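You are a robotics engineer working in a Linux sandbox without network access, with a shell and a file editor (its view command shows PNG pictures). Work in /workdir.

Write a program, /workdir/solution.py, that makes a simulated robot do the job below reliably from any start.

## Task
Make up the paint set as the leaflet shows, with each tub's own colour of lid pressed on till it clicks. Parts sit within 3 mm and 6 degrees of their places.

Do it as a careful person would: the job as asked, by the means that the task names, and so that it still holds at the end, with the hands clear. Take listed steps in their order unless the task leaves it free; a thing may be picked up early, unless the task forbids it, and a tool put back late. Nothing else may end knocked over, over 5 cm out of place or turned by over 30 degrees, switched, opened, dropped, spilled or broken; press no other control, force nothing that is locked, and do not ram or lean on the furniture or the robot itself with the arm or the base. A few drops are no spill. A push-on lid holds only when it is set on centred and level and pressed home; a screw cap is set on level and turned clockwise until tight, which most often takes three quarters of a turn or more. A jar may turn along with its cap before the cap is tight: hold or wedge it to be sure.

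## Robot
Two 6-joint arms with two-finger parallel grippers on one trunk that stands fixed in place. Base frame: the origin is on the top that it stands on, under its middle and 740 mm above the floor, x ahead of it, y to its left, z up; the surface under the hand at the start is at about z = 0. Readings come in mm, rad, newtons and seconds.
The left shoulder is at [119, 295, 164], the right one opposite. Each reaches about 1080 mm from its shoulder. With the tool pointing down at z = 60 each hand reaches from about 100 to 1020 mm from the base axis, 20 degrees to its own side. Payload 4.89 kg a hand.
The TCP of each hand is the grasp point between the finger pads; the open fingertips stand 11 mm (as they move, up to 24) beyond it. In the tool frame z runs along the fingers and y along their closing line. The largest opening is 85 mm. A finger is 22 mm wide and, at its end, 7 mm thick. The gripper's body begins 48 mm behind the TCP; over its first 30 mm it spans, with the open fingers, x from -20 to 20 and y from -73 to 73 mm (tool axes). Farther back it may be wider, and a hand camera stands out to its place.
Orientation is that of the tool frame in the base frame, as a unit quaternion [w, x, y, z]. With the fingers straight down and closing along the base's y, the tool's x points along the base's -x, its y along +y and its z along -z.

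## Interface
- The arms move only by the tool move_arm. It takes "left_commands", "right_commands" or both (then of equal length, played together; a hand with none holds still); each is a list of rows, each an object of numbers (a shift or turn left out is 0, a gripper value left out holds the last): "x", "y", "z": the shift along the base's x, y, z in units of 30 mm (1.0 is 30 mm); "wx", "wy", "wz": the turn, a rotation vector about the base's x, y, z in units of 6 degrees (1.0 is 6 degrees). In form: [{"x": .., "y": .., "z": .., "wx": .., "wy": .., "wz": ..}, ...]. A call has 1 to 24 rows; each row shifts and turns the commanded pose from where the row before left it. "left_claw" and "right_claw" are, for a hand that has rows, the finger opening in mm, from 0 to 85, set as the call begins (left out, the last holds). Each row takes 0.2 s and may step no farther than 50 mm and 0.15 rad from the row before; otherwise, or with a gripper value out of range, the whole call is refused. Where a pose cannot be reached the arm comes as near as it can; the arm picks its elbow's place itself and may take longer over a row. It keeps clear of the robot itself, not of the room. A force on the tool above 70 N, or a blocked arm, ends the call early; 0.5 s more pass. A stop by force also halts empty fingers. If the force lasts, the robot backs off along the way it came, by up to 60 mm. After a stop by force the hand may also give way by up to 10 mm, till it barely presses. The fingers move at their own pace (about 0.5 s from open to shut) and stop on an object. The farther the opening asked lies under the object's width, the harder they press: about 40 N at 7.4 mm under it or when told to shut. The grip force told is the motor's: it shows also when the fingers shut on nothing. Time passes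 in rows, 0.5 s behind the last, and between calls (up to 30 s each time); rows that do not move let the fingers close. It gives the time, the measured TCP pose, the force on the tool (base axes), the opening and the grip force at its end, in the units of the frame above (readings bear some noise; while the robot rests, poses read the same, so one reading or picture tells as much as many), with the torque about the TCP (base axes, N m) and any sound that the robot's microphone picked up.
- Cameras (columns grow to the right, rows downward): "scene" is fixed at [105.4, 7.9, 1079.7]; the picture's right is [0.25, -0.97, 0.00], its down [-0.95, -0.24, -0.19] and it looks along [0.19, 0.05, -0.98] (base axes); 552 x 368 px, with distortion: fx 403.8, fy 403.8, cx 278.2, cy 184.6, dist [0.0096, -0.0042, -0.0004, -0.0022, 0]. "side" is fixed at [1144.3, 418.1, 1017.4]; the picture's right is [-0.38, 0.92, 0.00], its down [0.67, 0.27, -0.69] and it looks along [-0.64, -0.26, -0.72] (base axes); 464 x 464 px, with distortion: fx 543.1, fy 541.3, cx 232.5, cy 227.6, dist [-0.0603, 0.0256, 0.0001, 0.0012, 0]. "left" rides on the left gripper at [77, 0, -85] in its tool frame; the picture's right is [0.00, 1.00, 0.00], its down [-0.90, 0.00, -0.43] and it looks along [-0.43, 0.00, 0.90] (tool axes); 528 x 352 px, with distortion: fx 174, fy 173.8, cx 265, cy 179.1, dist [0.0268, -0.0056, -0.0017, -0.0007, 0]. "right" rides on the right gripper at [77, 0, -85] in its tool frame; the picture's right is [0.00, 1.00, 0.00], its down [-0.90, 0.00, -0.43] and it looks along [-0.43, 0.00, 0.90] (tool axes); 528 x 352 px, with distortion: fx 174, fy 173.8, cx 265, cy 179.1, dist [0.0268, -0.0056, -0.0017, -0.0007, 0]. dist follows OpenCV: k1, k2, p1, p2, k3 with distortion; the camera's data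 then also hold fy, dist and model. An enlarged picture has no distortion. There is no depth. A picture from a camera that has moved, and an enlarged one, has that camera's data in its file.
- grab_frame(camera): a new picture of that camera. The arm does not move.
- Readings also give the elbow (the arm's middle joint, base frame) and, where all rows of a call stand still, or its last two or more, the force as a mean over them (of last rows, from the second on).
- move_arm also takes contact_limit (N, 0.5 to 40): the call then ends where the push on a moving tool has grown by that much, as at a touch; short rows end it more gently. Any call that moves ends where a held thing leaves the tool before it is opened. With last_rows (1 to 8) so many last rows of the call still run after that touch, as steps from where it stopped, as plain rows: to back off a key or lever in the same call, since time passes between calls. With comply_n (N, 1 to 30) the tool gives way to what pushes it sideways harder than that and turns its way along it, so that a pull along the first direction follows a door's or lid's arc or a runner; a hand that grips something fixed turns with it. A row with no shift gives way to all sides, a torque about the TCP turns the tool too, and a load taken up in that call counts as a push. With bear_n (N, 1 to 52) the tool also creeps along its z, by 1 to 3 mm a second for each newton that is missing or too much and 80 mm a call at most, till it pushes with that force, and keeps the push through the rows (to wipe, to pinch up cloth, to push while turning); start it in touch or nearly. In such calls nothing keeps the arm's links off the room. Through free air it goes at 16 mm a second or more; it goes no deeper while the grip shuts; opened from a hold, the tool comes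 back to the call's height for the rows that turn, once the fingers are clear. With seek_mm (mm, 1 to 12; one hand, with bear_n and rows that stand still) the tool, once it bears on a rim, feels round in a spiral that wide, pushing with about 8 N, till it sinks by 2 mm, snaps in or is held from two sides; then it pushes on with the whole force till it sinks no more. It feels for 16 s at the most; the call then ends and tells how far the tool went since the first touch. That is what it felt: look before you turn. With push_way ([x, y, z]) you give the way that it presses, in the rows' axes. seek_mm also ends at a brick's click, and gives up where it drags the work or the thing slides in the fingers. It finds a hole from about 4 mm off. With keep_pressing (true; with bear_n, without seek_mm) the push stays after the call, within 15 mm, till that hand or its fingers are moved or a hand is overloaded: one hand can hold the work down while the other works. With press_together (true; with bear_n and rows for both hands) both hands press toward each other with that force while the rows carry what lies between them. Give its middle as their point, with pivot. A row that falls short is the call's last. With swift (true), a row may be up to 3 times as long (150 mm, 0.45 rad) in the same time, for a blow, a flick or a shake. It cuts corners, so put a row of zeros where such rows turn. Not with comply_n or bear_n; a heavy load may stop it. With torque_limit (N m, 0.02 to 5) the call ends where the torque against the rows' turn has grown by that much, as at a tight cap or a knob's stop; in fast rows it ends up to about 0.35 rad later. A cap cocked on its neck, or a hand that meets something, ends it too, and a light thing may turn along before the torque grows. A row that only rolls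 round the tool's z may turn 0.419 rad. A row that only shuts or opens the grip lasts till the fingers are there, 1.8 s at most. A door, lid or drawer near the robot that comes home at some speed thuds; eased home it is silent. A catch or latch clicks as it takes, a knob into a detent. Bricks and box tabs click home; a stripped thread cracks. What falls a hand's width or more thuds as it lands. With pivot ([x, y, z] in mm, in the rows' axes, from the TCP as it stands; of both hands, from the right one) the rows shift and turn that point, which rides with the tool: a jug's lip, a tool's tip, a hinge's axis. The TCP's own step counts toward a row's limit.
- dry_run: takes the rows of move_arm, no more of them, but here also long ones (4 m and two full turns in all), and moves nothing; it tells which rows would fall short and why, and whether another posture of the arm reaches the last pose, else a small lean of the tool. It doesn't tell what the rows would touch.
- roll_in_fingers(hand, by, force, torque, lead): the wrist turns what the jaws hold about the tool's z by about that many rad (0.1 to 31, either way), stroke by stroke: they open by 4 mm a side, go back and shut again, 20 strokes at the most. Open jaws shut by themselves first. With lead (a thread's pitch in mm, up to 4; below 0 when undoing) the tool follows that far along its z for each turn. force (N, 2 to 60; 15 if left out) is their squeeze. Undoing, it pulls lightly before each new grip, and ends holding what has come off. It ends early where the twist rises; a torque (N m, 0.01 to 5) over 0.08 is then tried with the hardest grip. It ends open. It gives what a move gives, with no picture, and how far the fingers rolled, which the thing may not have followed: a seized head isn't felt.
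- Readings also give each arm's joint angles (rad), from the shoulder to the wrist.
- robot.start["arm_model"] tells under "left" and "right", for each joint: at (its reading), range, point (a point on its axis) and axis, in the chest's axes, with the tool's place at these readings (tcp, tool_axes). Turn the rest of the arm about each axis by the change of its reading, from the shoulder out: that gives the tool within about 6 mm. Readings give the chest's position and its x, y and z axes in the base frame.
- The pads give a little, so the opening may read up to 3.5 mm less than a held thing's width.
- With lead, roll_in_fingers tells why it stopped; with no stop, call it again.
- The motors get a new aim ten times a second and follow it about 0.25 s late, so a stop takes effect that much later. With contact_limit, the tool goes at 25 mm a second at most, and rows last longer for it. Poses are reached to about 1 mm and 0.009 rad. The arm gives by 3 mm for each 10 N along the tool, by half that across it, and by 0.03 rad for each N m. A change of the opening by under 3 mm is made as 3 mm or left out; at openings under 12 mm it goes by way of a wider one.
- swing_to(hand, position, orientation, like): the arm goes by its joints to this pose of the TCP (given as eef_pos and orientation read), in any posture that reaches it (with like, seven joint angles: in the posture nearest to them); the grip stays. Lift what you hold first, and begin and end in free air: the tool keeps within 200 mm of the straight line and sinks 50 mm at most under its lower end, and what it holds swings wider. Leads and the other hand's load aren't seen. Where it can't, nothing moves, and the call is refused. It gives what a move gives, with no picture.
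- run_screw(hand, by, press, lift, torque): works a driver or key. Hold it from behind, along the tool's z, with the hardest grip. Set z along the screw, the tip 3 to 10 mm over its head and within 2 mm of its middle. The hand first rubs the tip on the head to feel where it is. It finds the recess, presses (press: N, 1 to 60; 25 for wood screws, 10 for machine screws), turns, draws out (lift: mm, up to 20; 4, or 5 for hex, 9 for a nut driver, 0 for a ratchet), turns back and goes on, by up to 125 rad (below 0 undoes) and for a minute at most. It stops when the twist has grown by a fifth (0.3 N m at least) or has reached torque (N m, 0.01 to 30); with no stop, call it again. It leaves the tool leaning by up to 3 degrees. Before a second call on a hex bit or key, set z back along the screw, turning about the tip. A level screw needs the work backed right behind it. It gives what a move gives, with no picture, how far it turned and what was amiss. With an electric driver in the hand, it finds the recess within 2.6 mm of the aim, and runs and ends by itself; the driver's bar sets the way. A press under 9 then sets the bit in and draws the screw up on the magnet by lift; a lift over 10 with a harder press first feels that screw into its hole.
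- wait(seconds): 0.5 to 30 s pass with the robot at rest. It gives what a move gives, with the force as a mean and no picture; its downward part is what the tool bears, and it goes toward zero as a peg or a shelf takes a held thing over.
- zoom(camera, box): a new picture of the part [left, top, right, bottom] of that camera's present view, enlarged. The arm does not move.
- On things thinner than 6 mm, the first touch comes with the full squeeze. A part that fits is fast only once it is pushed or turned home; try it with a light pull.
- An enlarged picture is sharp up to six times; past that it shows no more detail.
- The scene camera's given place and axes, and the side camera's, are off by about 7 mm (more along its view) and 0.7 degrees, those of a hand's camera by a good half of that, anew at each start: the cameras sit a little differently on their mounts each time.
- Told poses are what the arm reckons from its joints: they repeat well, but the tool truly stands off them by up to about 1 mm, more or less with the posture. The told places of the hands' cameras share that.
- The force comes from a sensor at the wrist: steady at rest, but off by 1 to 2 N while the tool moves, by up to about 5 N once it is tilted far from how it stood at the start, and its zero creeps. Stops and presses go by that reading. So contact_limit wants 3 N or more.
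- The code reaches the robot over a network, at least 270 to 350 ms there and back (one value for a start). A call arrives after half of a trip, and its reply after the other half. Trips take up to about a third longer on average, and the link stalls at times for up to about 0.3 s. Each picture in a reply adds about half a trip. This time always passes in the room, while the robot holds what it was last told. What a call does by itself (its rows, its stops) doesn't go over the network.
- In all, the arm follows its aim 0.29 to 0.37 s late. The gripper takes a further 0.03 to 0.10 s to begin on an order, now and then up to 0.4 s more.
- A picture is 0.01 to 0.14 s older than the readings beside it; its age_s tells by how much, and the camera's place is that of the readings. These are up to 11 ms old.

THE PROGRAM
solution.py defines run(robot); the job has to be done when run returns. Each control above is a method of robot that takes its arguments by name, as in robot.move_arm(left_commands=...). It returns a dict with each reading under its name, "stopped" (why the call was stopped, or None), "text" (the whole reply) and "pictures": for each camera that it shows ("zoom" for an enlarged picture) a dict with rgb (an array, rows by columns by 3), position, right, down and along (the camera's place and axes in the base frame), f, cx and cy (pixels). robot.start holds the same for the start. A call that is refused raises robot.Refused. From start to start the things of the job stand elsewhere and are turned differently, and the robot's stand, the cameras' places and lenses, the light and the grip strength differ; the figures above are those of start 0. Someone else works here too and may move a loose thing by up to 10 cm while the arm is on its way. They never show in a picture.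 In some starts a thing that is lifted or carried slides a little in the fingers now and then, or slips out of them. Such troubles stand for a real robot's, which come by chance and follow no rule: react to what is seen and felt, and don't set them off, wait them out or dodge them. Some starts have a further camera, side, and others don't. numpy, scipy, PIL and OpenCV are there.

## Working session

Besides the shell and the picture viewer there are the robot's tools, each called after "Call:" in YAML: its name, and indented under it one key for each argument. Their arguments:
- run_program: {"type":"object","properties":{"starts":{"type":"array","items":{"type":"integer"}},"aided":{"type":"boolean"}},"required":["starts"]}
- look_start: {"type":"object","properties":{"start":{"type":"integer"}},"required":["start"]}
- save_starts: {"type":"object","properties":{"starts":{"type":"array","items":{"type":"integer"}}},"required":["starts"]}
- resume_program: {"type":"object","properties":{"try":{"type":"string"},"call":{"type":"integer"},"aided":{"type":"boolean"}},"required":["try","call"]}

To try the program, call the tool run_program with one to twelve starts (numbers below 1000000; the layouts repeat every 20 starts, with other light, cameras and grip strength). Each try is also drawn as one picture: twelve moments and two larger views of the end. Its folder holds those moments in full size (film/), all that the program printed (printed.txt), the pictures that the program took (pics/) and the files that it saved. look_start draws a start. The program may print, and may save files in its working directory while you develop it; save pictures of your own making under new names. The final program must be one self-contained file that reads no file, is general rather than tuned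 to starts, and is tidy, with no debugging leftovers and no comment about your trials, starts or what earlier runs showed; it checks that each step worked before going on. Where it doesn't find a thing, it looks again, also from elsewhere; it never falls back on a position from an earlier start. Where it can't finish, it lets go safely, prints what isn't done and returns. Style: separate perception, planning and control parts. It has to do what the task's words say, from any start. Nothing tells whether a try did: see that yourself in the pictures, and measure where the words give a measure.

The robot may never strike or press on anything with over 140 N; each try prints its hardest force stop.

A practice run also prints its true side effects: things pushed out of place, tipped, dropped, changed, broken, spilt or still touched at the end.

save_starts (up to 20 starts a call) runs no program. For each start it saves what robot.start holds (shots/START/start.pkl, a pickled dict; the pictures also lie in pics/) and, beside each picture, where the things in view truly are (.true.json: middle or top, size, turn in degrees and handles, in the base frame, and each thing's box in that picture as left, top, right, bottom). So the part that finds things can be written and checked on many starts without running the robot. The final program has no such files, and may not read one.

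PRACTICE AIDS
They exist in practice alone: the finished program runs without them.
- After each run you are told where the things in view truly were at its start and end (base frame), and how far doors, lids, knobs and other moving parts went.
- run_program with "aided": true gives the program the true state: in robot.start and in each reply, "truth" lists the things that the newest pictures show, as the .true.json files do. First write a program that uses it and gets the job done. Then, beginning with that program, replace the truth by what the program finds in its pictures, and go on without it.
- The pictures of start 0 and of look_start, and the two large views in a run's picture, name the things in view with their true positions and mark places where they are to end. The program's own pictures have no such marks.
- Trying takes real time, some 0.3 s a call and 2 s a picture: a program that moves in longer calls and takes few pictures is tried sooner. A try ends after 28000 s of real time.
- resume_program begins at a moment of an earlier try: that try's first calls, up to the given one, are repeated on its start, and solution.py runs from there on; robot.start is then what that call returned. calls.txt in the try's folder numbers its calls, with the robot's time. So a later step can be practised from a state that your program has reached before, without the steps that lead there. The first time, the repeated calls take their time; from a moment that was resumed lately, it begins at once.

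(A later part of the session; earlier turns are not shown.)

```bash
cd /workdir; cat src/c_planning.py src/d_control.py
```

```text
# ======================================================================================================================
# Planning
# ======================================================================================================================

CARRY_HEIGHT = 56       # of a carried part's lowest point: over the closed tubs
TRAVEL_HEIGHT = 200     # of the empty hand's TCP: over the brush
APPROACH = 55           # the straight run in to a grasp
AMPLE_ROOM = 6
STEEPEST_PITCH = 58 * DEG
YAWS = np.arange(24) * 15 * DEG


class Transfer(NamedTuple):
    arm: Arm
    grasp: Pose
    opening: int
    to_seat: bool       # else the part goes by way of the table, to be turned over or passed to the other hand

    @property
    def ready(self):
        return self.grasp.shifted(-APPROACH * self.grasp.axis)


def steps_between(start, goal, step):
    return max(int(np.ceil(max(norm(goal.p - start.p) / step, norm(rotation_vector(goal.R @ start.R.T)) / 0.13))), 1)


def straight(start, goal, step=40):
    """Poses on the straight way from start (left out) to goal."""
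    count, turn = steps_between(start, goal, step), rotation_vector(goal.R @ start.R.T)
    return [Pose(start.p + t * (goal.p - start.p), rotation(t * turn) @ start.R) for t in np.arange(1, count + 1) / count]


def curved(start, goal, foot, bow, long_way, step):
    """Poses from start (left out) to goal, bowed to the side, or round the arm's foot if bow is None."""
    leans = [swing(-Z, pose.axis) for pose in (start, goal)]
    yaws = [bearing(-(rotation(-lean) @ pose.R)[:, 0]) for lean, pose in zip(leans, (start, goal))]
    turn = wrap(yaws[1] - yaws[0])
    turn -= long_way * 2 * np.pi * np.sign(turn)

    def places(t):
        line = start.p + t[:, None] * (goal.p - start.p)
        if bow is not None:
            return line + bow * np.sin(np.pi * t)[:, None] * unit(np.cross(Z, goal.p - start.p))
        radius, angle = (np.interp(t, (0, 1), [f((pose.p - foot)[:2]) for pose in (start, goal)])
                         for f in (norm, bearing))
        return foot + radius[:, None] * heading(angle) + line * Z

    speed = 20 * norm(np.diff(places(np.linspace(0, 1, 21)), axis=0)).max()
    count = int(max(speed / step, (abs(turn) + norm(leans[1] - leans[0])) / 0.135)) + 1
    ts = np.arange(1, count + 1) / count
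    return [Pose(p, rotation(leans[0] + t * (leans[1] - leans[0])) @ tool_axes(yaws[0] + t * turn))
            for t, p in zip(ts, places(ts))]


def upright_pitch(hold):
    """The tool's pitch at which a part that lies in the tool frame at hold stands upright."""
    return np.arctan2(hold.axis[0], -hold.axis[2])


def lowest(shape, pose):
    return pose(shape.surface)[:, 2].min()


def grasps(part):
    """Ways to take the part across its axis: for each turn of the tool, a list of (cost, tool pose)."""
    centre, tip = part.pose(part.shape.grip), fingertip(part.shape.width)
    level = Y if part.pose.lean < 0.03 else unit(np.cross(Z, part.pose.axis))
    for spin in YAWS:
        closing = rotation(spin * part.pose.axis) @ level
        slope = abs(closing[2])
        if slope > 0.72:
            continue
        down = unit(closing[2] * closing - Z)
        for pitch in np.array([0, 12, -12, 24, -24, 35, -35, 45, 54]) * DEG:
            axes = np.column_stack([np.cross(closing, down), closing, down]) @ rotation(pitch * Y)
            if angle_between(axes[:, 2], -Z) < STEEPEST_PITCH:
                yield [(5 * abs(pitch) + 8 * slope + 0.25 * abs(aside) + 0.4 * (3.5 - reach),
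                        Pose(centre - axes @ [aside, 0, tip - reach], axes))
                       for aside, reach in product((0, 6, -6), (3.5, 0.5))]


def roomiest(options):
    """From (room, choice) pairs in order of preference: the first with ample room, else the best that fits at all."""
    best, most = None, 0
    for tried, (room, choice) in enumerate(options):
        if room >= AMPLE_ROOM:
            return choice
        if room > most:
            best, most = choice, room
        if best is not None and tried > 150:
            break
    return best


class Planner:
    """Chooses poses and ways for one arm at a time, while the other is parked."""

    def __init__(self, world, arms):
        self.world, self.arms = world, arms
        self.parked = {arm: arm.solid(arm.parked()) for arm in arms}
        self.refused = []

    def obstacles(self, arm, without=None):
        return self.world.obstacles(without) + [solid for other, solid in self.parked.items() if other is not arm]

    def refuse(self, arm, tool):
        """Note a pose that did not work out."""
        self.refused.append((arm, tool))

    def was_refused(self, arm, tool):
        return any(a is arm and norm(pose.p - tool.p) < 20 and np.trace(pose.R.T @ tool.R) > 2.85
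                   for a, pose in self.refused)

    @staticmethod
    def room(arm, tools, gap, obstacles, load=None):
        """The least spare room of arm, hand and load at these poses; below 0 where they touch or fall short."""
        postures = [arm.posture(tool) for tool in tools]
        if None in postures or (abs(np.diff([roll for _, _, roll in postures])) > 2).any():
            return -np.inf
        skin = hand_skin(round(gap))
        if load is not None:
            skin = Balls(np.concatenate([skin.centres, load]), np.concatenate([skin.radii, np.full(len(load), 3.0)]))
        points, radii, room = [], [], np.inf
        for tool, (inner, outer, _) in zip(tools, postures):
            hand, links = tool(skin.centres), Balls.along(*inner[1:], *outer).grown(10)
            room = min(room, (Balls.along(*inner, *outer[:2]).distance(hand) - skin.radii).min())
            if room < 0 or (hand[:, 2] < skin.radii + 0.5).any() or (links.centres[:, 2] < links.radii).any():
                return -np.inf
            points += [hand, links.centres]
            radii += [skin.radii, links.radii]
        points, radii = np.concatenate(points), np.concatenate(radii)
        for obstacle in obstacles:
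            room = min(room, (obstacle.distance(points) - radii).min())
            if room < 0:
                break
        return room

    def routes(self, arm, start, goal, gap, height, step=40, load=None, without=None):
        """Free ways from start to goal: straight up to the height or more, across, and straight down."""
        obstacles = self.obstacles(arm, without)
        for lift in (0, 40, 90, 150, 230) + (-40, -80, -120) * (load is None):
            a, b = (pose.shifted(max(height + lift - pose.p[2], 0) * Z) for pose in (start, goal))
            rise, fall = (straight(p, q, step) if norm(p.p - q.p) > 0.1 else [] for p, q in ((start, a), (b, goal)))
            if self.room(arm, [b] + fall, gap, obstacles) < 0:
                continue
            for bow, long_way in product((0, None, 50, -50, 100, -100, 160, -160), (False, True)):
                across = curved(a, b, arm.foot, bow, long_way, step)
                if self.room(arm, across[:-1] or across, gap, obstacles, load) > (4 if len(across) > 2 else 0):
                    yield rise + across + fall

    def transfer(self, part, tools, active):
        """How to move the part on: straight to its seat if that can be done. Tools holds each arm's present pose."""
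        options = []
        for variants, arm in product(grasps(part), self.arms):
            first = variants[0][1]
            if arm.posture(first) and not self.was_refused(arm, first):
                effort = self.effort(arm, tools[arm], first) + 1.5 * (arm is not active)
                options += [(cost + effort, arm, grasp) for cost, grasp in variants]
        options.sort(key=lambda option: option[0])
        obstacles = {arm: self.obstacles(arm, without=part) for arm in self.arms}
        width, onward = part.shape.width, {}

        def rooms(to_seat, opening):
            for _, arm, grasp in options:
                hold = grasp.inverse() @ part.pose
                if to_seat and abs(upright_pitch(hold)) > (92 if part.shape is BRUSH else 26) * DEG:
                    continue
                if min(box.distance(hold(part.shape.surface)).min() for box in [PALM] + HOUSINGS) < 3:
                    continue
                plan = Transfer(arm, grasp, opening, to_seat)
                key = (arm, to_seat, *np.round(hold.p), *np.round(hold.axis, 1))
                if onward.get(key, True):
                    room = self.room(arm, [grasp], width, obstacles[arm])
                    if room > 0:
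                        way = [grasp] + straight(grasp, plan.ready, 28) + [grasp.shifted(CARRY_HEIGHT * Z)]
                        room = min(room, self.room(arm, way, opening, obstacles[arm]))
                    if room > 0 and key not in onward:
                        onward[key] = (self.seating if to_seat else self.resting)(arm, part, hold, grasp) is not None
                    yield room if onward.get(key) else -1, plan

        for to_seat, spare in product((True, False), (16, 7)):
            plan = roomiest(rooms(to_seat, width + spare))
            if plan:
                return plan
        return None

    @staticmethod
    def effort(arm, tool, goal):
        """A cost for turning the wrist from the tool's pose to the goal, and for coming near the arm's limits."""
        roll, now = arm.posture(goal)[2], (arm.posture(tool) or (0, 0, 0))[2]
        stretch = max(abs(norm((goal.p - arm.foot)[:2]) - 570) - 240, 0)
        return 0.5 * abs(roll - now) + 0.6 * max(abs(roll) - 2, 0) + 0.04 * stretch

    def overhead(self, plan):
        """The pose straight over the plan's ready pose, at travel height or as near to it as the arm gets."""
        poses = (plan.ready.shifted(rise * Z) for rise in np.arange(TRAVEL_HEIGHT - plan.ready.p[2], 0, -25))
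        obstacles = self.obstacles(plan.arm)
        return next((pose for pose in poses if self.room(plan.arm, [pose], plan.opening, obstacles) > 0), plan.ready)

    def by_effort(self, arm, tool, goals):
        goals = [goal for goal in goals if arm.posture(goal) and not self.was_refused(arm, goal)]
        return sorted(goals, key=lambda goal: self.effort(arm, tool, goal))

    def seating(self, arm, part, hold, tool):
        """The tool's pose that puts the held part in its seat."""
        seat = self.world.holder(part.seat.p)
        obstacles = [o for o in self.obstacles(arm, without=part)
                     if not (isinstance(o, Body) and norm((o.pose.p - seat)[:2]) < 5)]
        axes = [tool_axes(yaw, upright_pitch(hold)) for yaw in YAWS]
        goals = self.by_effort(arm, tool, [Pose(seat - R @ hold.p, R) for R in axes])
        return roomiest((self.room(arm, [goal, goal.shifted((CARRY_HEIGHT - seat[2]) * Z),
                                         goal.shifted(-APPROACH * goal.axis)], part.shape.width + 12, obstacles), goal)
                        for goal in goals)

    def free_spots(self, part, near):
        """Clear places on the table that both arms reach, the handiest first."""
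        spots = np.array(list(product(np.arange(150, 500, 30.0), np.arange(-300, 301, 30.0), [10.0])))
        clear = np.min([o.distance(spots) for o in self.world.obstacles(without=part)], axis=0)
        good = (clear > 45) & np.all([abs(norm((spots - arm.foot)[:, :2]) - 550) < 210 for arm in self.arms], axis=0)
        chosen = []
        for spot_ in spots[good][np.argsort((norm(spots - near) - 4 * np.minimum(clear, 110))[good])]:
            if all(norm(spot_ - other) > 80 for other in chosen):
                chosen.append(spot_)
        return chosen[:4]

    def resting(self, arm, part, hold, tool, any_way=False):
        """The tool's pose that sets the held part on the table: upright, or on its side if it was bottom up."""
        upright, lean = upright_pitch(hold), (tool @ hold).lean
        pitches = [upright - np.sign(upright) * left * DEG for left in (0, 9, 18) if part.shape is not BRUSH]
        if lean > 115 * DEG or part.shape is BRUSH or any_way:
            pitches += [wrap(upright + side * 90 * DEG) for side in (-1, 1)]
        if any_way:
            pitches.append(wrap(upright + np.pi))
        obstacles = self.obstacles(arm, without=part)
        for pitch in (p for p in pitches if abs(p) < STEEPEST_PITCH):
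            for place in self.free_spots(part, tool.p):
                goals = []
                for axes in (tool_axes(yaw, pitch) for yaw in YAWS):
                    held = Pose(np.zeros(3), axes) @ hold
                    rest = (place - held(part.shape.middle)) * [1, 1, 0] - lowest(part.shape, held) * Z
                    goals.append(Pose(rest, axes))
                goal = roomiest((min(self.room(arm, [goal, goal.shifted(-APPROACH * goal.axis),
                                                     goal.shifted(CARRY_HEIGHT * Z)], part.shape.width + 12, obstacles),
                                     min(o.distance((goal @ hold)(part.shape.surface)).min() for o in obstacles) - 10),
                                 goal) for goal in self.by_effort(arm, tool, goals))
                if goal:
                    return goal
        return None

    def pressing(self, arm, part, tool, gap):
        """The tool's pose with the shut fingertips on the seated lid."""
        top = self.world.holder(part.seat(part.shape.z.max() * Z))
        goals = self.by_effort(arm, tool, [Pose(top + fingertip(gap) * Z, tool_axes(yaw)) for yaw in YAWS])
        obstacles = self.obstacles(arm, without=part)
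        return roomiest((self.room(arm, [goal, goal.shifted(APPROACH * Z)], gap, obstacles), goal) for goal in goals)

    def lookouts(self, arm, tool, point, height, slant, count):
        """Up to count poses, turned far apart, whose camera sees the point at about this slant from the vertical."""
        obstacles = self.obstacles(arm)
        shifts = [np.zeros(3)] + [r * heading(a) for r in (50, 100, 150) for a in YAWS[::3]]

        def lookout(yaw):
            axes = tool_axes(yaw)
            for lift, shift in product((0, 60), shifts):
                drop = height + lift - CAMERA.p[2] - point[2]
                goal = Pose((point + shift) * [1, 1, 0] + (height + lift) * Z
                            + axes[:, 0] * (drop * np.tan(slant) - CAMERA.p[0]), axes)
                seen = (goal @ CAMERA).local(point)
                in_view = abs(seen[0]) < 0.7 * seen[2] and -0.65 * seen[2] < seen[1] < 0.1 * seen[2]
                if in_view and self.room(arm, [goal], WIDE_OPEN, obstacles) > AMPLE_ROOM:
                    return goal
            return None

        goals = self.by_effort(arm, tool, [goal for goal in map(lookout, YAWS[::2]) if goal])
        chosen = goals[:1]
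        while len(chosen) < min(count, len(goals)):
            chosen.append(min(goals, key=lambda goal: max(goal.R[:, 0] @ other.R[:, 0] for other in chosen)))
        chosen.sort(key=lambda goal: arm.posture(goal)[2])
        return min(chosen, chosen[::-1], key=lambda order: sum(self.effort(arm, tool, goal) for goal in order[:1]))


# ======================================================================================================================
# Control
# ======================================================================================================================

class Trouble(Exception):
    """A step did not work out."""


class Link:
    """Calls the robot, and keeps its latest readings and the clicks that it has heard."""

    def __init__(self, robot):
        self.robot, self.readings, self.clicks = robot, robot.start, 0

    def call(self, name, **arguments):
        try:
            reply = getattr(self.robot, name)(**arguments)
        except self.robot.Refused as refusal:
            raise Trouble(f'{name} was refused: {refusal}') from refusal
        if 'left_eef_pos' in reply:
            self.readings = reply
        self.clicks += sum(line.startswith('heard') and ('snap' in line or 'click' in line)
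                           for line in reply['text'].splitlines())
        return reply

    def picture(self, camera, box=None):
        if box is None:
            return self.call('grab_frame', camera=camera)['pictures'][camera]
        return self.call('zoom', camera=camera, box=[int(round(edge)) for edge in box])['pictures']['zoom']


def told_pose(picture):
    left, _, right = np.linalg.svd(np.column_stack([picture['right'], picture['down'], picture['along']]))
    return Pose(picture['position'], left @ right)


def zoom_box(full, pixel, factor):
    """The box in the full view that enlarges it by factor, as nearly round the pixel as the view's borders allow."""
    half = full.size / 2 / factor
    middle = np.clip(pixel, half, full.size - half)
    return [*(middle - half), *(middle + half)]


class Hand:
    """Drives one arm and its gripper, and takes pictures with its camera."""

    def __init__(self, link, arm):
        self.link, self.arm, self.side = link, arm, arm.side
        self.aim, self.claw = self.measured, WIDE_OPEN
        self.camera, self.calibrated = CAMERA, False
        self.full = View(link.robot.start['pictures'][self.side], CAMERA, [])
        self.part = self.hold = None

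    def reading(self, name):
        return self.link.readings[f'{self.side}_{name}']

    @property
    def measured(self):
        w, x, y, z = self.reading('orientation')
        return Pose(self.reading('eef_pos'), Rotation.from_quat([x, y, z, w]).as_matrix())

    @property
    def gap(self):
        return self.reading('finger_gap')

    @property
    def gripping(self):
        return self.gap > self.claw + 2.2

    def is_at(self, pose, distance, turn=4 * DEG):
        return norm(self.aim.p - pose.p) < distance and norm(rotation_vector(pose.R @ self.aim.R.T)) < turn

    def rows(self, path):
        """The rows that lead the commanded pose along the path."""
        steps = [np.concatenate([(b.p - a.p) / 30, rotation_vector(b.R @ a.R.T) / (6 * DEG)])
                 for a, b in zip([self.aim] + path, path)]
        return [dict(zip(('x', 'y', 'z', 'wx', 'wy', 'wz'), map(float, step))) for step in steps]

    def reaches(self, path):
        """Whether the robot finds the whole path within reach."""
        samples = path[::-(len(path) // 24 + 1)][::-1]
        return 'fall short' not in self.link.call('dry_run', **{f'{self.side}_commands': self.rows(samples)})['text']

    def follow(self, path, claw=None, **limits):
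        """Move along the path. Gives whether the robot stopped on the way."""
        self.claw = self.claw if claw is None else claw
        for first in range(0, len(path), 24):
            piece = path[first:first + 24]
            reply = self.link.call('move_arm', **{f'{self.side}_commands': self.rows(piece),
                                                  f'{self.side}_claw': float(self.claw)}, **limits)
            miss, turn = self.measured.p - piece[-1].p, rotation_vector(self.measured.R @ piece[-1].R.T)
            if reply['stopped'] or norm(miss) > 8 or norm(turn) > 0.06:
                self.aim = self.measured
                return True
            # A reading scatters more than the commanded pose drifts, so it corrects the aim only in part.
            self.aim = piece[-1] if limits else Pose(piece[-1].p + 0.25 * miss, rotation(0.25 * turn) @ piece[-1].R)
        return False

    def travel(self, path, claw=None):
        """Move along a path that has to be free."""
        stopped = self.follow(path, claw)
        if self.part and not self.gripping:
            raise Trouble(f'the {self.part.name} slipped out of the fingers')
        if stopped:
            raise Trouble(f'the {self.side} arm was stopped: {self.link.readings["stopped"] or "it fell short"}')

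    def shift(self, by, step=30):
        self.travel(straight(self.aim, self.aim.shifted(by), step))

    def feel(self, goal, force, step=4):
        """Move slowly to the goal, or till the push has grown by force. Gives whether it touched."""
        return self.follow(straight(self.aim, goal, step), contact_limit=force)

    def set_claw(self, claw):
        self.follow([self.aim] * 4, claw)

    def look(self, point=None, factor=1):
        """A view through the hand's camera, enlarged round the point if one is given."""
        box = None
        if point is not None:
            box = zoom_box(self.full, self.full.project(point, self.aim @ self.camera), factor)
        picture = self.link.picture(self.side, box)
        tool = Pose(self.measured.p, told_pose(picture).R @ CAMERA.R.T)
        screens = [box.grown(1.5).within(tool) for box in finger_boxes(self.gap) + [PALM]]
        return View(picture, tool @ self.camera, screens + [self.arm.links(tool)]), tool
```

```bash
cd /workdir; cat src/e_job.py
```

```text
# ======================================================================================================================
# The job
# ======================================================================================================================

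ATTEMPTS = 9            # for each part
SAFE_HEIGHT = 420       # of the TCP: over everything on the table
SQUEEZE = 9             # how far under a part's width the fingers are told to shut
TOUCH, SEAT_PUSH, LID_PUSH, LID_TOP_PUSH = 4, 9, 16, 34


class Job:
    def __init__(self, robot):
        self.link, self.world = Link(robot), World()
        arms = [Arm(side, robot.start['arm_model'][side]['point'][0]) for side in ('left', 'right')]
        self.hands = {arm: Hand(self.link, arm) for arm in arms}
        self.planner = Planner(self.world, arms)
        self.hand = None                    # the hand that is out over the table; the other is parked
        self.scene_shift = np.zeros(3)      # corrects the scene camera's told place

    # ---- Moving ------------------------------------------------------------------------------------------------------

    def go(self, goal, claw=None, height=TRAVEL_HEIGHT, then=()):
        """Take the active hand to the goal by a free way; the poses in then have to be in reach from there."""
        hand, options = self.hand, {}
        if hand.part:
            load = hand.hold(hand.part.shape.surface)
            height = CARRY_HEIGHT - min((load @ pose.R.T)[:, 2].min() for pose in (hand.aim, goal))
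            options = dict(step=28, load=load)
        gap = hand.gap if claw is None else claw
        for _, path in zip(range(4), self.planner.routes(hand.arm, hand.aim, goal, gap, height, **options)):
            if hand.reaches(path + list(then)):
                return hand.travel(path + [goal], claw)
        for pose in [goal, *then]:
            self.planner.refuse(hand.arm, pose)
        raise Trouble(f'the {hand.side} hand has no free way to {goal.p.round()}')

    def park(self):
        if self.hand:
            self.go(self.hand.arm.parked(), height=340)
            self.hand = None

    def use(self, arm):
        """Make this arm's hand the active one."""
        if self.hand is not self.hands[arm]:
            self.park()
            self.hand = self.hands[arm]
        return self.hand

    def lookouts(self, point, height, slant, count):
        """Visit poses that look at the point, with the active hand if that has enough of them."""
        arms = sorted(self.hands, key=lambda arm: (self.hands[arm] is not self.hand, abs(norm(point - arm.foot) - 520)))
        for arm in arms[:1] if self.hand and self.hand.part else arms:
            goals = self.planner.lookouts(arm, self.hands[arm].aim, point, height, slant, count)
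            if len(goals) == count:
                self.use(arm)
                if not self.hand.calibrated and self.world.holder and not self.hand.part:
                    self.calibrate()
                for goal in goals:
                    self.go(goal, None if self.hand.part else WIDE_OPEN, height=goal.p[2])
                    yield goal
                return

    # ---- Looking -----------------------------------------------------------------------------------------------------

    def look(self, point=None, factor=1):
        view, tool = self.hand.look(point, factor)
        view.screens += self.screens(self.hand.arm)
        return view, tool

    def screens(self, but=None):
        stand = [STAND.within(self.world.stand).grown(4)] if self.world.stand else []
        return stand + POST + [solid for arm, solid in self.planner.parked.items() if arm is not but]

    def take_in(self, views):
        """Bring the world up to date with these views."""
        holder = locate_holder(views, self.world)
        if holder:
            self.world.holder = holder.pose
        locate_loose(views, self.world)
        return holder is not None

    def survey(self):
        """Park, and look at the whole table through the scene camera."""
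        self.park()
        picture = self.link.picture('scene')
        full = View(picture, told_pose(picture).shifted(self.scene_shift), [])
        self.world.stand = locate_stand(full) or self.world.stand
        corners = full.project(np.array(list(product((0, 620), (-470, 470), [0]))))
        low, high = np.maximum(corners.min(0), 0), np.minimum(corners.max(0), full.size)
        views = []
        for first in product((0, 0.44), repeat=2):
            box = [*(low + np.array(first) * (high - low)), *(low + (np.array(first) + 0.56) * (high - low))]
            views.append(View(self.link.picture('scene', box), full.pose, self.screens()))
        self.take_in(views)
        return views

    def sweep(self, near):
        """Views through a hand's camera from above all of the table, beginning near a point."""
        points = np.array(list(product((170.0, 400.0), (-300.0, 0.0, 300.0), [0.0])))
        for point in points[np.argsort(norm(points - near))]:
            for _ in self.lookouts(point, 280, 10 * DEG, 1):
                view, _ = self.look()
                self.take_in([view])
                yield [view]

    def calibrate(self):
        """Find how the active hand's camera truly sits, from views of the holder's rings."""
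        hand, world = self.hand, self.world
        for _ in range(3):
            tools, fits = [], []
            goals = self.planner.lookouts(hand.arm, hand.aim, world.holder(14 * Z), 130, 12 * DEG, 4)
            for goal in goals:
                self.go(goal, WIDE_OPEN, height=goal.p[2] if tools else TRAVEL_HEIGHT)
                view, tool = self.look(world.holder(14 * Z), 2.2)
                fit = locate_holder([view], world, np.array([10, 10, 10, 0.02, 0.02, 0.1]))
                if fit:
                    tools.append(tool)
                    fits.append(fit)
            if len(fits) >= 3:
                camera, holder, misfit = calibrate(tools, fits, CAMERA)
                if misfit < 0.8:
                    hand.camera, hand.calibrated, world.holder = camera, True, holder
                    return
            self.take_in([self.look()[0]])
        raise Trouble(f"the {hand.side} hand's camera could not be calibrated")

    def prepare(self):
        """Clear the view, find the things, and bring the scene camera into line with a hand's."""
        for hand in self.hands.values():
            hand.shift(max(SAFE_HEIGHT - hand.aim.p[2], 0) * Z, step=40)
        for hand in self.hands.values():
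            self.hand = hand
            self.park()
        world = self.world
        views = self.survey()
        seen = world.holder
        sweep = self.sweep(300 * X)
        while not world.holder:
            if next(sweep, None) is None:
                raise Trouble('the holder was not found')
        self.use(min(self.hands, key=lambda arm: abs(norm(world.holder.p - arm.foot) - 500)))
        self.calibrate()
        if seen and norm(world.holder.p - seen.p) < 30:
            self.scene_shift = world.holder.p - seen.p
            world.stand = world.stand and world.stand.shifted(self.scene_shift)
            for thing in world.parts + [world.block]:
                thing.pose = thing.pose and thing.pose.shifted(self.scene_shift)
        world.strangers = [Balls.along((place, place + 60 * Z, 55)) for area, _, place in locate_strays(views, world)
                           if area > 1600 and all(norm(place - body.middle) > 110 for body in world.bodies())]

    def search(self, part):
        """Look for a part whose place is not known: from where the hand is, then from farther and farther off."""
        def rounds():
            if self.hand and near is not None:
                for _ in self.lookouts(near, 220, 15 * DEG, 2):
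                    views = [self.look()[0]]
                    self.take_in(views)
                    yield views
            yield self.survey()
            yield from self.sweep(300 * X if near is None else near)

        near, part.hint = part.hint, None
        for views in rounds():
            if part.pose:
                return
            hints = [place for _, colour, place in locate_strays(views, self.world, [part.colour])]
            if any(self.examine(part, hint) for hint in hints[:2]):
                return
        raise Trouble(f'the {part.name} was not found')

    def examine(self, part, hint):
        """Find out from several sides how the part lies near the hint."""
        factor = 1.8 if part.shape is BRUSH else 3
        views = [self.look(hint, factor)[0] for _ in self.lookouts(hint, 115, 28 * DEG, 3)]
        pose = views and solve_pose(views, part, hint, self.world.bodies(without=part))
        if pose:
            self.world.move(part, pose)
        return bool(pose)

    def measure(self, part):
        """Refine the pose of the part under the hand."""
        world = self.world
        view, _ = self.look(part.pose(part.shape.grip) if part.shape is not BRUSH else part.at(part.pose).middle, 2.5)
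        thing = world.block if part is world.brush and world.brush_in_block else part
        others = [] if thing is world.block else world.bodies(without=part)
        standing = thing.pose.lean < 0.01 and abs(thing.pose.p[2]) < 0.01
        _, quality, guess = spot(view, thing.at(thing.pose), others, 20)
        if quality > 0.5:
            others = [part.at(guess.shifted(BRUSH_IN_BLOCK))] if thing is world.block else others
            fit = fit_thing([view], thing, guess, others, ON_TABLE if standing else ANY_WAY / 6, reaches=(3, 1.5, 1.2))
            if fit.support > 0.6:
                return world.move(thing, fit.pose)
        part.hint, part.pose, thing.pose = thing.pose.p, None, None
        raise Trouble(f'the {part.name} is not as it was seen')

    def measure_hold(self, view, tool):
        """Refine how the part lies in the fingers."""
        hand, others = self.hand, self.world.bodies()
        best = None
        for slide, pitch in product((0, 7, -7), (0, 0.25, -0.25, 0.6, -0.6)):
            guess = tool @ hand.hold.shifted(slide * Z).nudged(np.array([0, 0, 0, 0, pitch, 0]), hand.part.shape.grip)
            fit = fit_thing([view], hand.part, guess, others, IN_FINGERS * (1 if best is None else 3), (6, 3, 1.5, 1.2))
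            best = fit if best is None or fit.support > best.support + 0.05 else best
            if best.support > 0.8:
                break
        if best.support < 0.55:
            raise Trouble(f'the {hand.part.name} does not show as expected in the fingers')
        hand.hold = tool.inverse() @ best.pose

    def is_seated(self, part, views):
        """Whether the views show the part in its seat."""
        seat, others = self.world.holder @ part.seat, self.world.bodies(without=part)
        fit = fit_thing(views, part, seat, others, np.array([1, 1, 2, 0.05, 0.05, 0]), reaches=(3, 1.5, 1.2))
        miss = norm(fit.pose(part.shape.grip) - seat(part.shape.grip)) - 0.03 * part.shape.grip[2]
        return fit.support > 0.5 and miss < 3.5 and fit.pose.lean < 8 * DEG

    # ---- Handling ----------------------------------------------------------------------------------------------------

    def approach(self, part):
        """Bring a hand to where it is ready to take the part, which is measured from there. Gives the plan."""
        measured = False
        for _ in range(7):
            tools = {arm: hand.aim for arm, hand in self.hands.items()}
            plan = self.planner.transfer(part, tools, self.hand and self.hand.arm)
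            if plan is None:
                part.hint, part.pose = part.pose.p, None
                raise Trouble(f'no way was found to take the {part.name}')
            hand = self.use(plan.arm)
            above = self.planner.overhead(plan)
            if not hand.calibrated:
                self.calibrate()
            elif measured and hand.is_at(plan.ready, 25, 20 * DEG):
                return plan
            elif norm((hand.aim.p - plan.ready.p)[:2]) > 30:
                self.go(above, plan.opening, then=[plan.ready, plan.grasp])
                self.take_in([self.look()[0]])
            else:
                self.go(plan.ready, plan.opening, height=min(hand.aim.p[2], above.p[2]), then=[plan.grasp])
                self.measure(part)
                measured = True
        raise Trouble(f'the {part.name} could not be approached')

    def take(self, part, plan):
        hand = self.hand
        if not hand.reaches([plan.ready, plan.grasp]):
            self.planner.refuse(plan.arm, plan.grasp)
            raise Trouble(f'the {part.name} is out of reach this way')
        hand.follow(straight(hand.aim, plan.ready, 10), plan.opening)
        if hand.feel(plan.grasp, TOUCH + 1) and norm(hand.aim.p - plan.grasp.p) > 2.5:
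            self.planner.refuse(plan.arm, plan.grasp)
            hand.shift(-APPROACH * plan.grasp.axis)
            raise Trouble(f'the fingers met something on their way round the {part.name}')
        hand.set_claw(part.shape.width - SQUEEZE)
        if abs(hand.gap - part.shape.width) > 3.5:
            self.let_go(plan.opening)
            raise Trouble(f'the fingers did not close on the {part.name}')
        # The pads centre the part between them and square it to their faces.
        hold = hand.measured.inverse() @ part.pose
        axes = rotation(-upright_pitch(hold) * Y) @ DOWN
        hand.part, hand.hold = part, Pose(hold(part.shape.grip) * [1, 0, 1] - axes @ part.shape.grip, axes)
        part.pose = None
        self.world.brush_in_block &= part is not self.world.brush
        hand.shift(max(CARRY_HEIGHT - lowest(part.shape, hand.aim @ hand.hold), 25) * Z, step=15)

    def let_go(self, opening):
        """Open the fingers and draw them back."""
        hand = self.hand
        hand.part = None
        hand.set_claw(opening)
        hand.shift(-(APPROACH + 15) * hand.aim.axis)

    def set_down(self, any_way=False):
        """Put the held part on a free place of the table."""
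        hand, part = self.hand, self.hand.part
        for _ in range(3):
            goal = self.planner.resting(hand.arm, part, hand.hold, hand.aim, any_way)
            if goal is None:
                raise Trouble(f'no place was found to set the {part.name} down')
            if hand.is_at(goal.shifted(CARRY_HEIGHT * Z), 20, 12 * DEG):
                break
            self.go(goal.shifted(CARRY_HEIGHT * Z), then=[goal])
            if not any_way:
                self.measure_hold(*self.look((hand.aim @ hand.hold)(part.shape.middle), 2.5))
        hand.travel(straight(hand.aim, goal.shifted(CARRY_HEIGHT * Z), 10))
        hand.feel(goal.shifted(-6 * Z), TOUCH)
        part.hint = (hand.measured @ hand.hold)(part.shape.middle)
        self.let_go(part.shape.width + 20)

    def hover(self, part):
        """Carry the part over its seat, and measure both from there. Gives the tool's pose that seats it."""
        hand, world, measured = self.hand, self.world, False
        for _ in range(5):
            goal = self.planner.seating(hand.arm, part, hand.hold, hand.aim)
            if goal is None or abs(upright_pitch(hand.hold)) > (100 if part.shape is BRUSH else 32) * DEG:
                raise Trouble(f'the {part.name} cannot be seated as it is held')
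            above = goal.shifted((CARRY_HEIGHT - part.seat.p[2]) * Z)
            if measured and hand.is_at(above, 16, 10 * DEG):
                hand.travel(straight(hand.aim, above, 10))
                return goal
            self.go(above, then=[goal])
            seat = world.holder(part.seat.p)
            view, tool = self.look(((hand.aim @ hand.hold)(part.shape.middle) + seat) / 2, 1.7 if part.shape is BRUSH else 2.2)
            self.measure_hold(view, tool)
            held = part.at(tool @ hand.hold)
            holder = locate_holder([view], world, also=[held])
            measured = holder is not None
            holder = holder or locate_holder([self.look()[0]], world, also=[held])
            if holder is None:
                raise Trouble('the holder is not where it was')
            world.holder = holder.pose
        raise Trouble(f'the {part.name} could not be brought over its seat')

    def insert(self, part):
        """Lower the held part into its seat, by feel."""
        hand = self.hand
        slack = {TUB: 4, LID: 5, BRUSH: 12}[part.shape]
        for aside in (0, 0, 1.5, -1.5, 3, -3):
            goal = self.hover(part)
            goal = goal.shifted(aside * unit(goal.R[:, 0] * [1, 1, 0] + goal.axis * [1, 1, 0] * 1e-3))
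            if aside:
                hand.travel([Pose([*goal.p[:2], hand.aim.p[2]], goal.R)])
            hand.feel(goal.shifted(-6 * Z), TOUCH)
            if hand.gripping and hand.measured.p[2] - goal.p[2] > slack - 2 and part.shape is not LID:
                hand.feel(Pose([*hand.aim.p[:2], goal.p[2] - 6], hand.aim.R), SEAT_PUSH, step=2)
            if not hand.gripping:
                raise Trouble(f'the {part.name} slipped out of the fingers')
            if hand.measured.p[2] - goal.p[2] < slack:
                return goal
            hand.shift(((CARRY_HEIGHT - part.seat.p[2]) + goal.p[2] - hand.aim.p[2]) * Z, step=15)
        raise Trouble(f'the {part.name} does not go into its seat')

    def clicked(self, clicks):
        if self.link.clicks == clicks:
            self.link.call('wait', seconds=1.0)
        return self.link.clicks > clicks

    def press_lid(self, lid):
        """Press a lid that lies on its tub with the shut fingertips. Gives whether it is home."""
        gap, clicks = 10, self.link.clicks
        arms = sorted(self.hands, key=lambda arm: self.hands[arm] is not self.hand)
        for arm in arms:
            goal = self.planner.pressing(arm, lid, self.hands[arm].aim, gap)
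            if goal:
                hand = self.use(arm)
                self.go(goal.shifted(30 * Z), gap, height=goal.p[2] + 40, then=[goal])
                hand.set_claw(gap)
                hand.feel(goal.shifted(-6 * Z), TOUCH, step=2)
                proud = hand.measured.p[2] - goal.p[2]
                if proud < 5:
                    hand.feel(goal.shifted(-16 * Z), LID_TOP_PUSH, step=1.5)
                hand.shift(APPROACH * Z)
                hand.set_claw(WIDE_OPEN)
                return self.clicked(clicks)
        return False

    def seat(self, part):
        """Put the held part in its seat, let go, and see that it sits there."""
        hand, clicks = self.hand, self.link.clicks
        goal = self.insert(part)
        if part.shape is LID:
            hand.feel(Pose([*hand.aim.p[:2], goal.p[2] - 11], hand.aim.R), LID_PUSH, step=1.5)
        part.hint = self.world.holder(part.seat(part.shape.middle))
        self.let_go(part.shape.width + 13)
        self.confirm(part, self.link.clicks > clicks)

    def confirm(self, part, clicked):
        """See that the part under the hand is in its seat; a lid also has to have clicked."""
        world = self.world
        view, _ = self.look(world.holder(part.seat(part.shape.middle)), 1.8 if part.shape is BRUSH else 2.4)
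        part.pose, part.placed = None, True
        holder = locate_holder([view], world)
        world.holder = holder.pose if holder else world.holder
        part.placed = self.is_seated(part, [view])
        if not part.placed:
            raise Trouble(f'the {part.name} does not show in its seat')
        if part.shape is LID and not clicked and not self.press_lid(part):
            part.placed, part.pose = False, world.holder @ part.seat
            raise Trouble(f'the {part.name} did not click')

    def recover(self):
        """After trouble: leave the hand empty and clear of things."""
        hand = self.hand
        if hand and hand.part:
            part = hand.part
            part.hint = (hand.measured @ hand.hold)(part.shape.middle) * [1, 1, 0]
            try:
                if hand.gripping:
                    self.set_down(any_way=True)
            except Trouble as trouble:
                print(f'Trouble: {trouble}.')
                if hand.gripping:
                    hand.feel(hand.aim.shifted(-(lowest(part.shape, hand.aim @ hand.hold) + 6) * Z), TOUCH)
                    self.let_go(part.shape.width + 13)
            hand.part = None
        if hand and hand.aim.p[2] < 130:
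            hand.follow(straight(hand.aim, hand.aim.shifted((130 - hand.aim.p[2]) * Z)))

    # ---- The steps ---------------------------------------------------------------------------------------------------

    def install(self, part):
        """Get one part into its seat, wherever and however it lies."""
        for _ in range(ATTEMPTS):
            try:
                if part.pose is None:
                    self.search(part)
                plan = self.approach(part)
                self.take(part, plan)
                if plan.to_seat:
                    return self.seat(part)
                self.set_down()
            except Trouble as trouble:
                print(f'Trouble: {trouble}.')
                self.recover()

    def inspect(self):
        """Look at the set from two sides; a part that does not show in its seat is to be done again."""
        world = self.world
        views = [self.look(world.holder(25 * X + 30 * Z), 1.6)[0]
                 for _ in self.lookouts(world.holder(25 * X + 30 * Z), 215, 25 * DEG, 2)]
        holder = views and locate_holder(views, world)
        if holder:
            world.holder = holder.pose
            covered = [part.base for part in world.parts if part.placed]
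            for part in world.parts:
                if part.placed and part not in covered and not self.is_seated(part, views):
                    print(f'Trouble: the {part.name} no longer shows in its seat.')
                    part.placed, part.hint = False, world.holder(part.seat.p)

    def run(self):
        parts = self.world.parts
        try:
            self.prepare()
            for _ in range(2):
                for part in parts:
                    if not part.placed and (part.base is None or part.base.placed):
                        self.install(part)
                self.inspect()
                if all(part.placed for part in parts):
                    break
        except Trouble as trouble:
            print(f'Trouble: {trouble}.')
        self.recover()
        undone = [part.name for part in parts if not part.placed]
        print(f'Not done: {", ".join(undone)}.' if undone else 'The paint set is made up.')


def run(robot):
    Job(robot).run()
```

```bash
cd /workdir; for f in build.sh trace.py replay.py lib.py ed.py mont.py; do echo "=== $f"; cat dev/$f; done; ls runs runs/008_start0 tmp
```

```text
=== build.sh
#!/bin/bash
# build.sh [final]
cd /workdir; cat src/[a-e]_*.py > solution.py
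[ "$1" = final ] || cat dev/trace.py $2 >> solution.py
python3 -c "import ast;ast.parse(open('/workdir/solution.py').read())"; wc -l solution.py
=== trace.py


# ---- development tracing (not part of the final program) ----
import pickle as _pk, time as _tm, traceback as _tb, builtins as _bi
_out=[]; _rec=[]
def _log(*a):
    s=' '.join(str(x) for x in a); _out.append(s)
    if globals().get('_ECHO'): _bi.print(s)
def print(*a):
    _log('##',*a)
    if not globals().get('_ECHO'): _bi.print(*a)
def _P(p): return 'None' if p is None else f"{np.round(p.p,1).tolist()} lean{np.degrees(min(p.lean,np.pi-p.lean) if p.lean>2.2 and 0 else p.lean):.0f} yaw{np.degrees(bearing(p.R[:,0])):.0f}"
class _Rec:
    def __init__(s,r): s._r=r; s.start=r.start; s.Refused=r.Refused; s.n=0; s.truth={}; s.t=0; s.keep('start',{},r.start)
    def keep(s,name,kw,rep):
        for t in rep.get('truth',[]): s.truth[t['name']]=t
        s.t=rep.get('t',s.t)
        c=dict(rep); c['pictures']={k:{a:b for a,b in v.items() if a!='rgb'} for k,v in rep.get('pictures',{}).items()}
        _rec.append((name,kw,c))
    def __getattr__(s,name):
        def f(**kw):
            rep=getattr(s._r,name)(**kw); s.n+=1; s.keep(name,kw,rep)
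            heard=[l for l in rep['text'].splitlines() if l.startswith('heard')]
            if name=='dry_run' and 'fall short' in rep['text']: _log(f'    [{s.n}] dry',rep['text'][:260].replace('\n',' '))
            if name=='move_arm' and (rep['stopped'] or heard or 'contact_limit' in kw):
                h='left' if 'left_commands' in kw else 'right'
                _log(f'    [{s.n}] t{s.t} lim',kw.get('contact_limit'),rep[h+'_eef_pos'],'F',rep[h+'_ft_force'],'gap',rep[h+'_finger_gap'],*heard,(rep['stopped'] or '')[:110].replace('the force on the tool changed by as much as was asked','touch'))
            elif heard: _log(f'    [{s.n}]',*heard)
            return rep
        return f
def _true(job,part):
    n=part.name.replace(' tub',' paint tub').replace(' lid',' tub lid'); n='chubby brush' if n=='brush' else n
    t=job.link.robot.truth.get(n); return f"TRUE {t['centre']} tilt{t['tilt']} z{t['foot_top_z']}" if t else ''
def _wrap(cls,name,post):
    f=getattr(cls,name)
    def g(self,*a,**k):
        r=f(self,*a,**k); m=post(self,r,*a)
        if m: _log(f'  [{_R.n}] t{_R.t} {name}:',m)
        return r
    setattr(cls,name,g)
_fits=[]
_ff=fit_frame
def fit_frame(views,guess,members,others,*a,**k):
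    r=_ff(views,guess,members,others,*a,**k); _fits.append((_R.n,views,r,members,others))
    if not globals().get('_ECHO'): del _fits[:-3]
    return r
def _sup(): r=_fits[-1][2]; return f'sup{r.support:.2f}/{sum(e.expected for e in r.edges)}'
_wrap(Job,'calibrate',lambda s,r:f"{s.hand.side} {np.round(s.hand.camera.p-CAMERA.p,1)} {np.round(np.degrees(rotation_vector(CAMERA.R.T@s.hand.camera.R)),2)} holder {_P(s.world.holder)}")
_wrap(Job,'survey',lambda s,r:f"holder {_P(s.world.holder)} stand {_P(s.world.stand)} missing {[p.name for p in s.world.parts if not p.pose and not p.placed]}")
_wrap(Job,'prepare',lambda s,r:f"shift {s.scene_shift.round(1)} strangers {[b.centres[0].round() for b in s.world.strangers]}")
_wrap(Job,'measure',lambda s,r,p:f"{p.name} {_P(p.pose)} {_sup()} {_true(s,p)}")
_wrap(Job,'examine',lambda s,r,p,h:f"{p.name} hint {h.round()} -> {_P(p.pose)} {_true(s,p)}")
_wrap(Job,'take',lambda s,r,p,pl:f"{p.name} {pl.arm.side} {'seat' if pl.to_seat else 'TABLE'} hold {s.hand.hold.p.round(1)} pitch {np.degrees(upright_pitch(s.hand.hold)):.1f} gap {s.hand.gap}")
_wrap(Job,'measure_hold',lambda s,r,*a:f"{s.hand.hold.p.round(1)} pitch {np.degrees(upright_pitch(s.hand.hold)):.1f} {_sup()} {_true(s,s.hand.part)}")
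_wrap(Job,'hover',lambda s,r,p:f"goal {r.p.round(1)} holder {s.world.holder.p[:2].round(1)} {np.degrees(bearing(s.world.holder.R[:,0])):.1f} {_sup()}")
_wrap(Job,'is_seated',lambda s,r,p,v:f"{p.name} {r} off {(s.world.holder@p.seat).local(_fits[-1][2].pose.p).round(1)} lean {np.degrees(_fits[-1][2].pose.lean):.1f} {_sup()} {_true(s,p)}")
_wrap(Job,'press_lid',lambda s,r,p:f"{p.name} {r}")
_wrap(Job,'set_down',lambda s,r,*a,**k:'done')
_mv=World.move
def _move(self,thing,pose):
    if thing.pose and norm(thing.pose.p-pose.p)>10: _log(f'  [{_R.n}] MOVED {thing.name} {thing.pose.p.round()} -> {pose.p.round()}')
    _mv(self,thing,pose)
World.move=_move
_run=run
def run(robot):
    global _R,_job
    _R=_Rec(robot); t=_tm.process_time()
    try: _job=Job(_R); _job.run()
    except Exception: _log(_tb.format_exc()); raise
    finally:
        _log(f'END t{_R.t} calls {_R.n} cpu {_tm.process_time()-t:.0f}')
        if not globals().get('_ECHO'):
            open('trace.txt','w').write('\n'.join(_out)+'\n'); _pk.dump(_rec,open('rec.pkl','wb'))
=== replay.py
"""from replay import *; G=replay('runs/008_start0',upto=N) -> namespace with _fits,_job"""
import sys,pickle,glob,cv2,numpy as np
sys.path.insert(0,'/workdir/dev')
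import lib
from mont import montage
class Stop(Exception): pass
class Fake:
    class Refused(Exception): pass
    def __init__(s,d,upto):
        s.d=d; s.rec=pickle.load(open(d+'/rec.pkl','rb')); s.i=0; s.upto=upto; s.start=s.load(0)
    def load(s,i):
        r=dict(s.rec[i][2]); r['pictures']={k:dict(v,rgb=cv2.imread(f'{s.d}/pics/{i:03d}_{k}.png')[:,:,::-1].copy()) for k,v in r['pictures'].items()}
        return r
    def __getattr__(s,name):
        def f(**kw):
            s.i+=1
            if s.i>min(s.upto,len(s.rec)-1): raise Stop()
            if s.rec[s.i][0]!=name: print('DIVERGED at',s.i,name,'recorded',s.rec[s.i][0]); raise Stop()
            return s.load(s.i)
        return f
def replay(d,upto=10**6,old=False,echo=False,hook=None):
    src=open(d+'/solution.py').read() if old else ''.join(open(f).read() for f in sorted(glob.glob('/workdir/src/[a-e]_*.py')))+open('/workdir/dev/trace.py').read()
    import types; m=types.ModuleType('sol'); sys.modules['sol']=m; G=m.__dict__
    exec(compile(src,'sol.py','exec'),G); G['_ECHO']=True
    if not echo: G['_log']=lambda *a:G['_out'].append(' '.join(map(str,a)))
    init=G['View'].__init__
    def vi(self,p,*a): init(self,p,*a); self.rgb=p['rgb']; G['_views'].append((G['_R'].n if '_R' in G else 0,self))
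    G['_views']=[]; G['View'].__init__=vi
    if hook: hook(G)
    try: G['run'](Fake(d,upto))
    except Stop: pass
    return G
def show_fits(G,ns,out='/workdir/tmp/m1.png',cols=3,scale=1,last=None):
    ims=[]
    for n in ns:
        fs=[f for f in G['_fits'] if f[0]==n]
        for _,views,r,members,others in (fs[-last:] if last else fs):
            for v,e in zip(views,r.edges): ims.append(lib.overlay(v,[b.within(r.pose) for b in members]+others,[e],scale,f'{n} sup {r.support:.2f}'))
    montage(ims[:12],out,cols)
=== lib.py
import sys,pickle,glob,json,time,numpy as np,cv2
sys.path.insert(0,'/workdir/dev')
from mont import montage
from util import start,truth,loadpic
for _f in sorted(glob.glob('/workdir/src/[a-e]_*.py')): exec(compile(open(_f).read(),_f,'exec'),globals())
np.set_printoptions(precision=2,suppress=True,linewidth=170)
def Rq(q): return Rotation.from_quat([q[1],q[2],q[3],q[0]]).as_matrix()
def told(pic):
    U,_,V=np.linalg.svd(np.c_[pic['right'],pic['down'],pic['along']]); return Pose(pic['position'],U@V)
def logview(l,mount):
    tool=Pose(l['pos'],told(l['pic']).R@CAMERA.R.T)
    v=View(l['pic'],tool@mount,[b.grown(1.5).within(tool) for b in finger_boxes(l['gap'])+[PALM]]); v.rgb=l['pic']['rgb']; v.tool=tool
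    return v
def overlay(view,bodies,edges=(),scale=1,text=''):
    im=cv2.resize(view.rgb[:,:,::-1],None,fx=scale,fy=scale,interpolation=cv2.INTER_CUBIC).copy(); H,W=im.shape[:2]
    px=(np.stack(np.meshgrid(np.arange(W),np.arange(H)),-1)+.5)/scale-.5
    d=np.zeros((H,W)); c=np.zeros((H,W),int)
    for r in range(0,H,60): d[r:r+60],c[r:r+60]=view.render(px[r:r+60],bodies)
    e=np.zeros((H,W),bool); e[1:]|=c[1:]!=c[:-1]; e[:,1:]|=c[:,1:]!=c[:,:-1]
    d=np.minimum(d,5000); e2=np.zeros((H,W),bool); e2[1:]|=abs(d[1:]-d[:-1])>6; e2[:,1:]|=abs(d[:,1:]-d[:,:-1])>6
    im[e2&(c!=HIDDEN)]=(0,255,0); im[e]=(255,255,0); im[c==HIDDEN]=im[c==HIDDEN]//2+np.array([0,0,50],np.uint8)
    for E in edges:
        for u in E.pixels: cv2.circle(im,tuple((((u+.5)*scale-.5)*16).astype(int)),16,(255,0,255),-1,cv2.LINE_AA,4)
    cv2.putText(im,text,(4,18),0,0.55,(0,255,255),1)
    return im
=== ed.py
def sub(f,a,b,n=1):
    import glob
    f=glob.glob(f'/workdir/src/{f}_*.py')[0]; s=open(f).read()
    assert s.count(a)>=1 and (n==0 or s.count(a)==n),(s.count(a),a[:80])
    open(f,'w').write(s.replace(a,b))
def cut(f,a,b,new):
    import glob
    f=glob.glob(f'/workdir/src/{f}_*.py')[0]; s=open(f).read()
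    assert s.count(a)==1,(s.count(a),a); i=s.index(a); j=s.index(b,i+1) if b else len(s)
    open(f,'w').write(s[:i]+new+s[j:])
=== mont.py
import sys, cv2, numpy as np
def montage(files, out, cols=2, scale=1.0, labels=True):
    ims=[]
    for f in files:
        im = cv2.imread(f) if isinstance(f,str) else f
        if im is None: continue
        if scale!=1: im=cv2.resize(im,None,fx=scale,fy=scale,interpolation=cv2.INTER_CUBIC if scale>1 else cv2.INTER_AREA)
        if labels and isinstance(f,str): cv2.putText(im,f[-34:],(4,14),0,0.45,(0,255,255),1)
        ims.append(im)
    h=max(i.shape[0] for i in ims); w=max(i.shape[1] for i in ims)
    rows=(len(ims)+cols-1)//cols
    M=np.zeros((rows*h,cols*w,3),np.uint8)
    for k,i in enumerate(ims):
        r,c=divmod(k,cols); M[r*h:r*h+i.shape[0],c*w:c*w+i.shape[1]]=i
    cv2.imwrite(out,M)
if __name__=='__main__':
    montage(sys.argv[4:],sys.argv[1],int(sys.argv[2]),float(sys.argv[3]))
runs:
002_start0
003_start9
004_start0
006_start0
007_start0
008_start0

runs/008_start0:
calls.txt
film
film.png
pics
printed.txt
rec.pkl
solution.py
trace.txt

tmp:
L004.png
L006.png
L007.png
P.pkl
c.py
cal.pkl
d.py
m1.png
m2.png
t1.py
t2.py
t3.py
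t4.py
v.py
```

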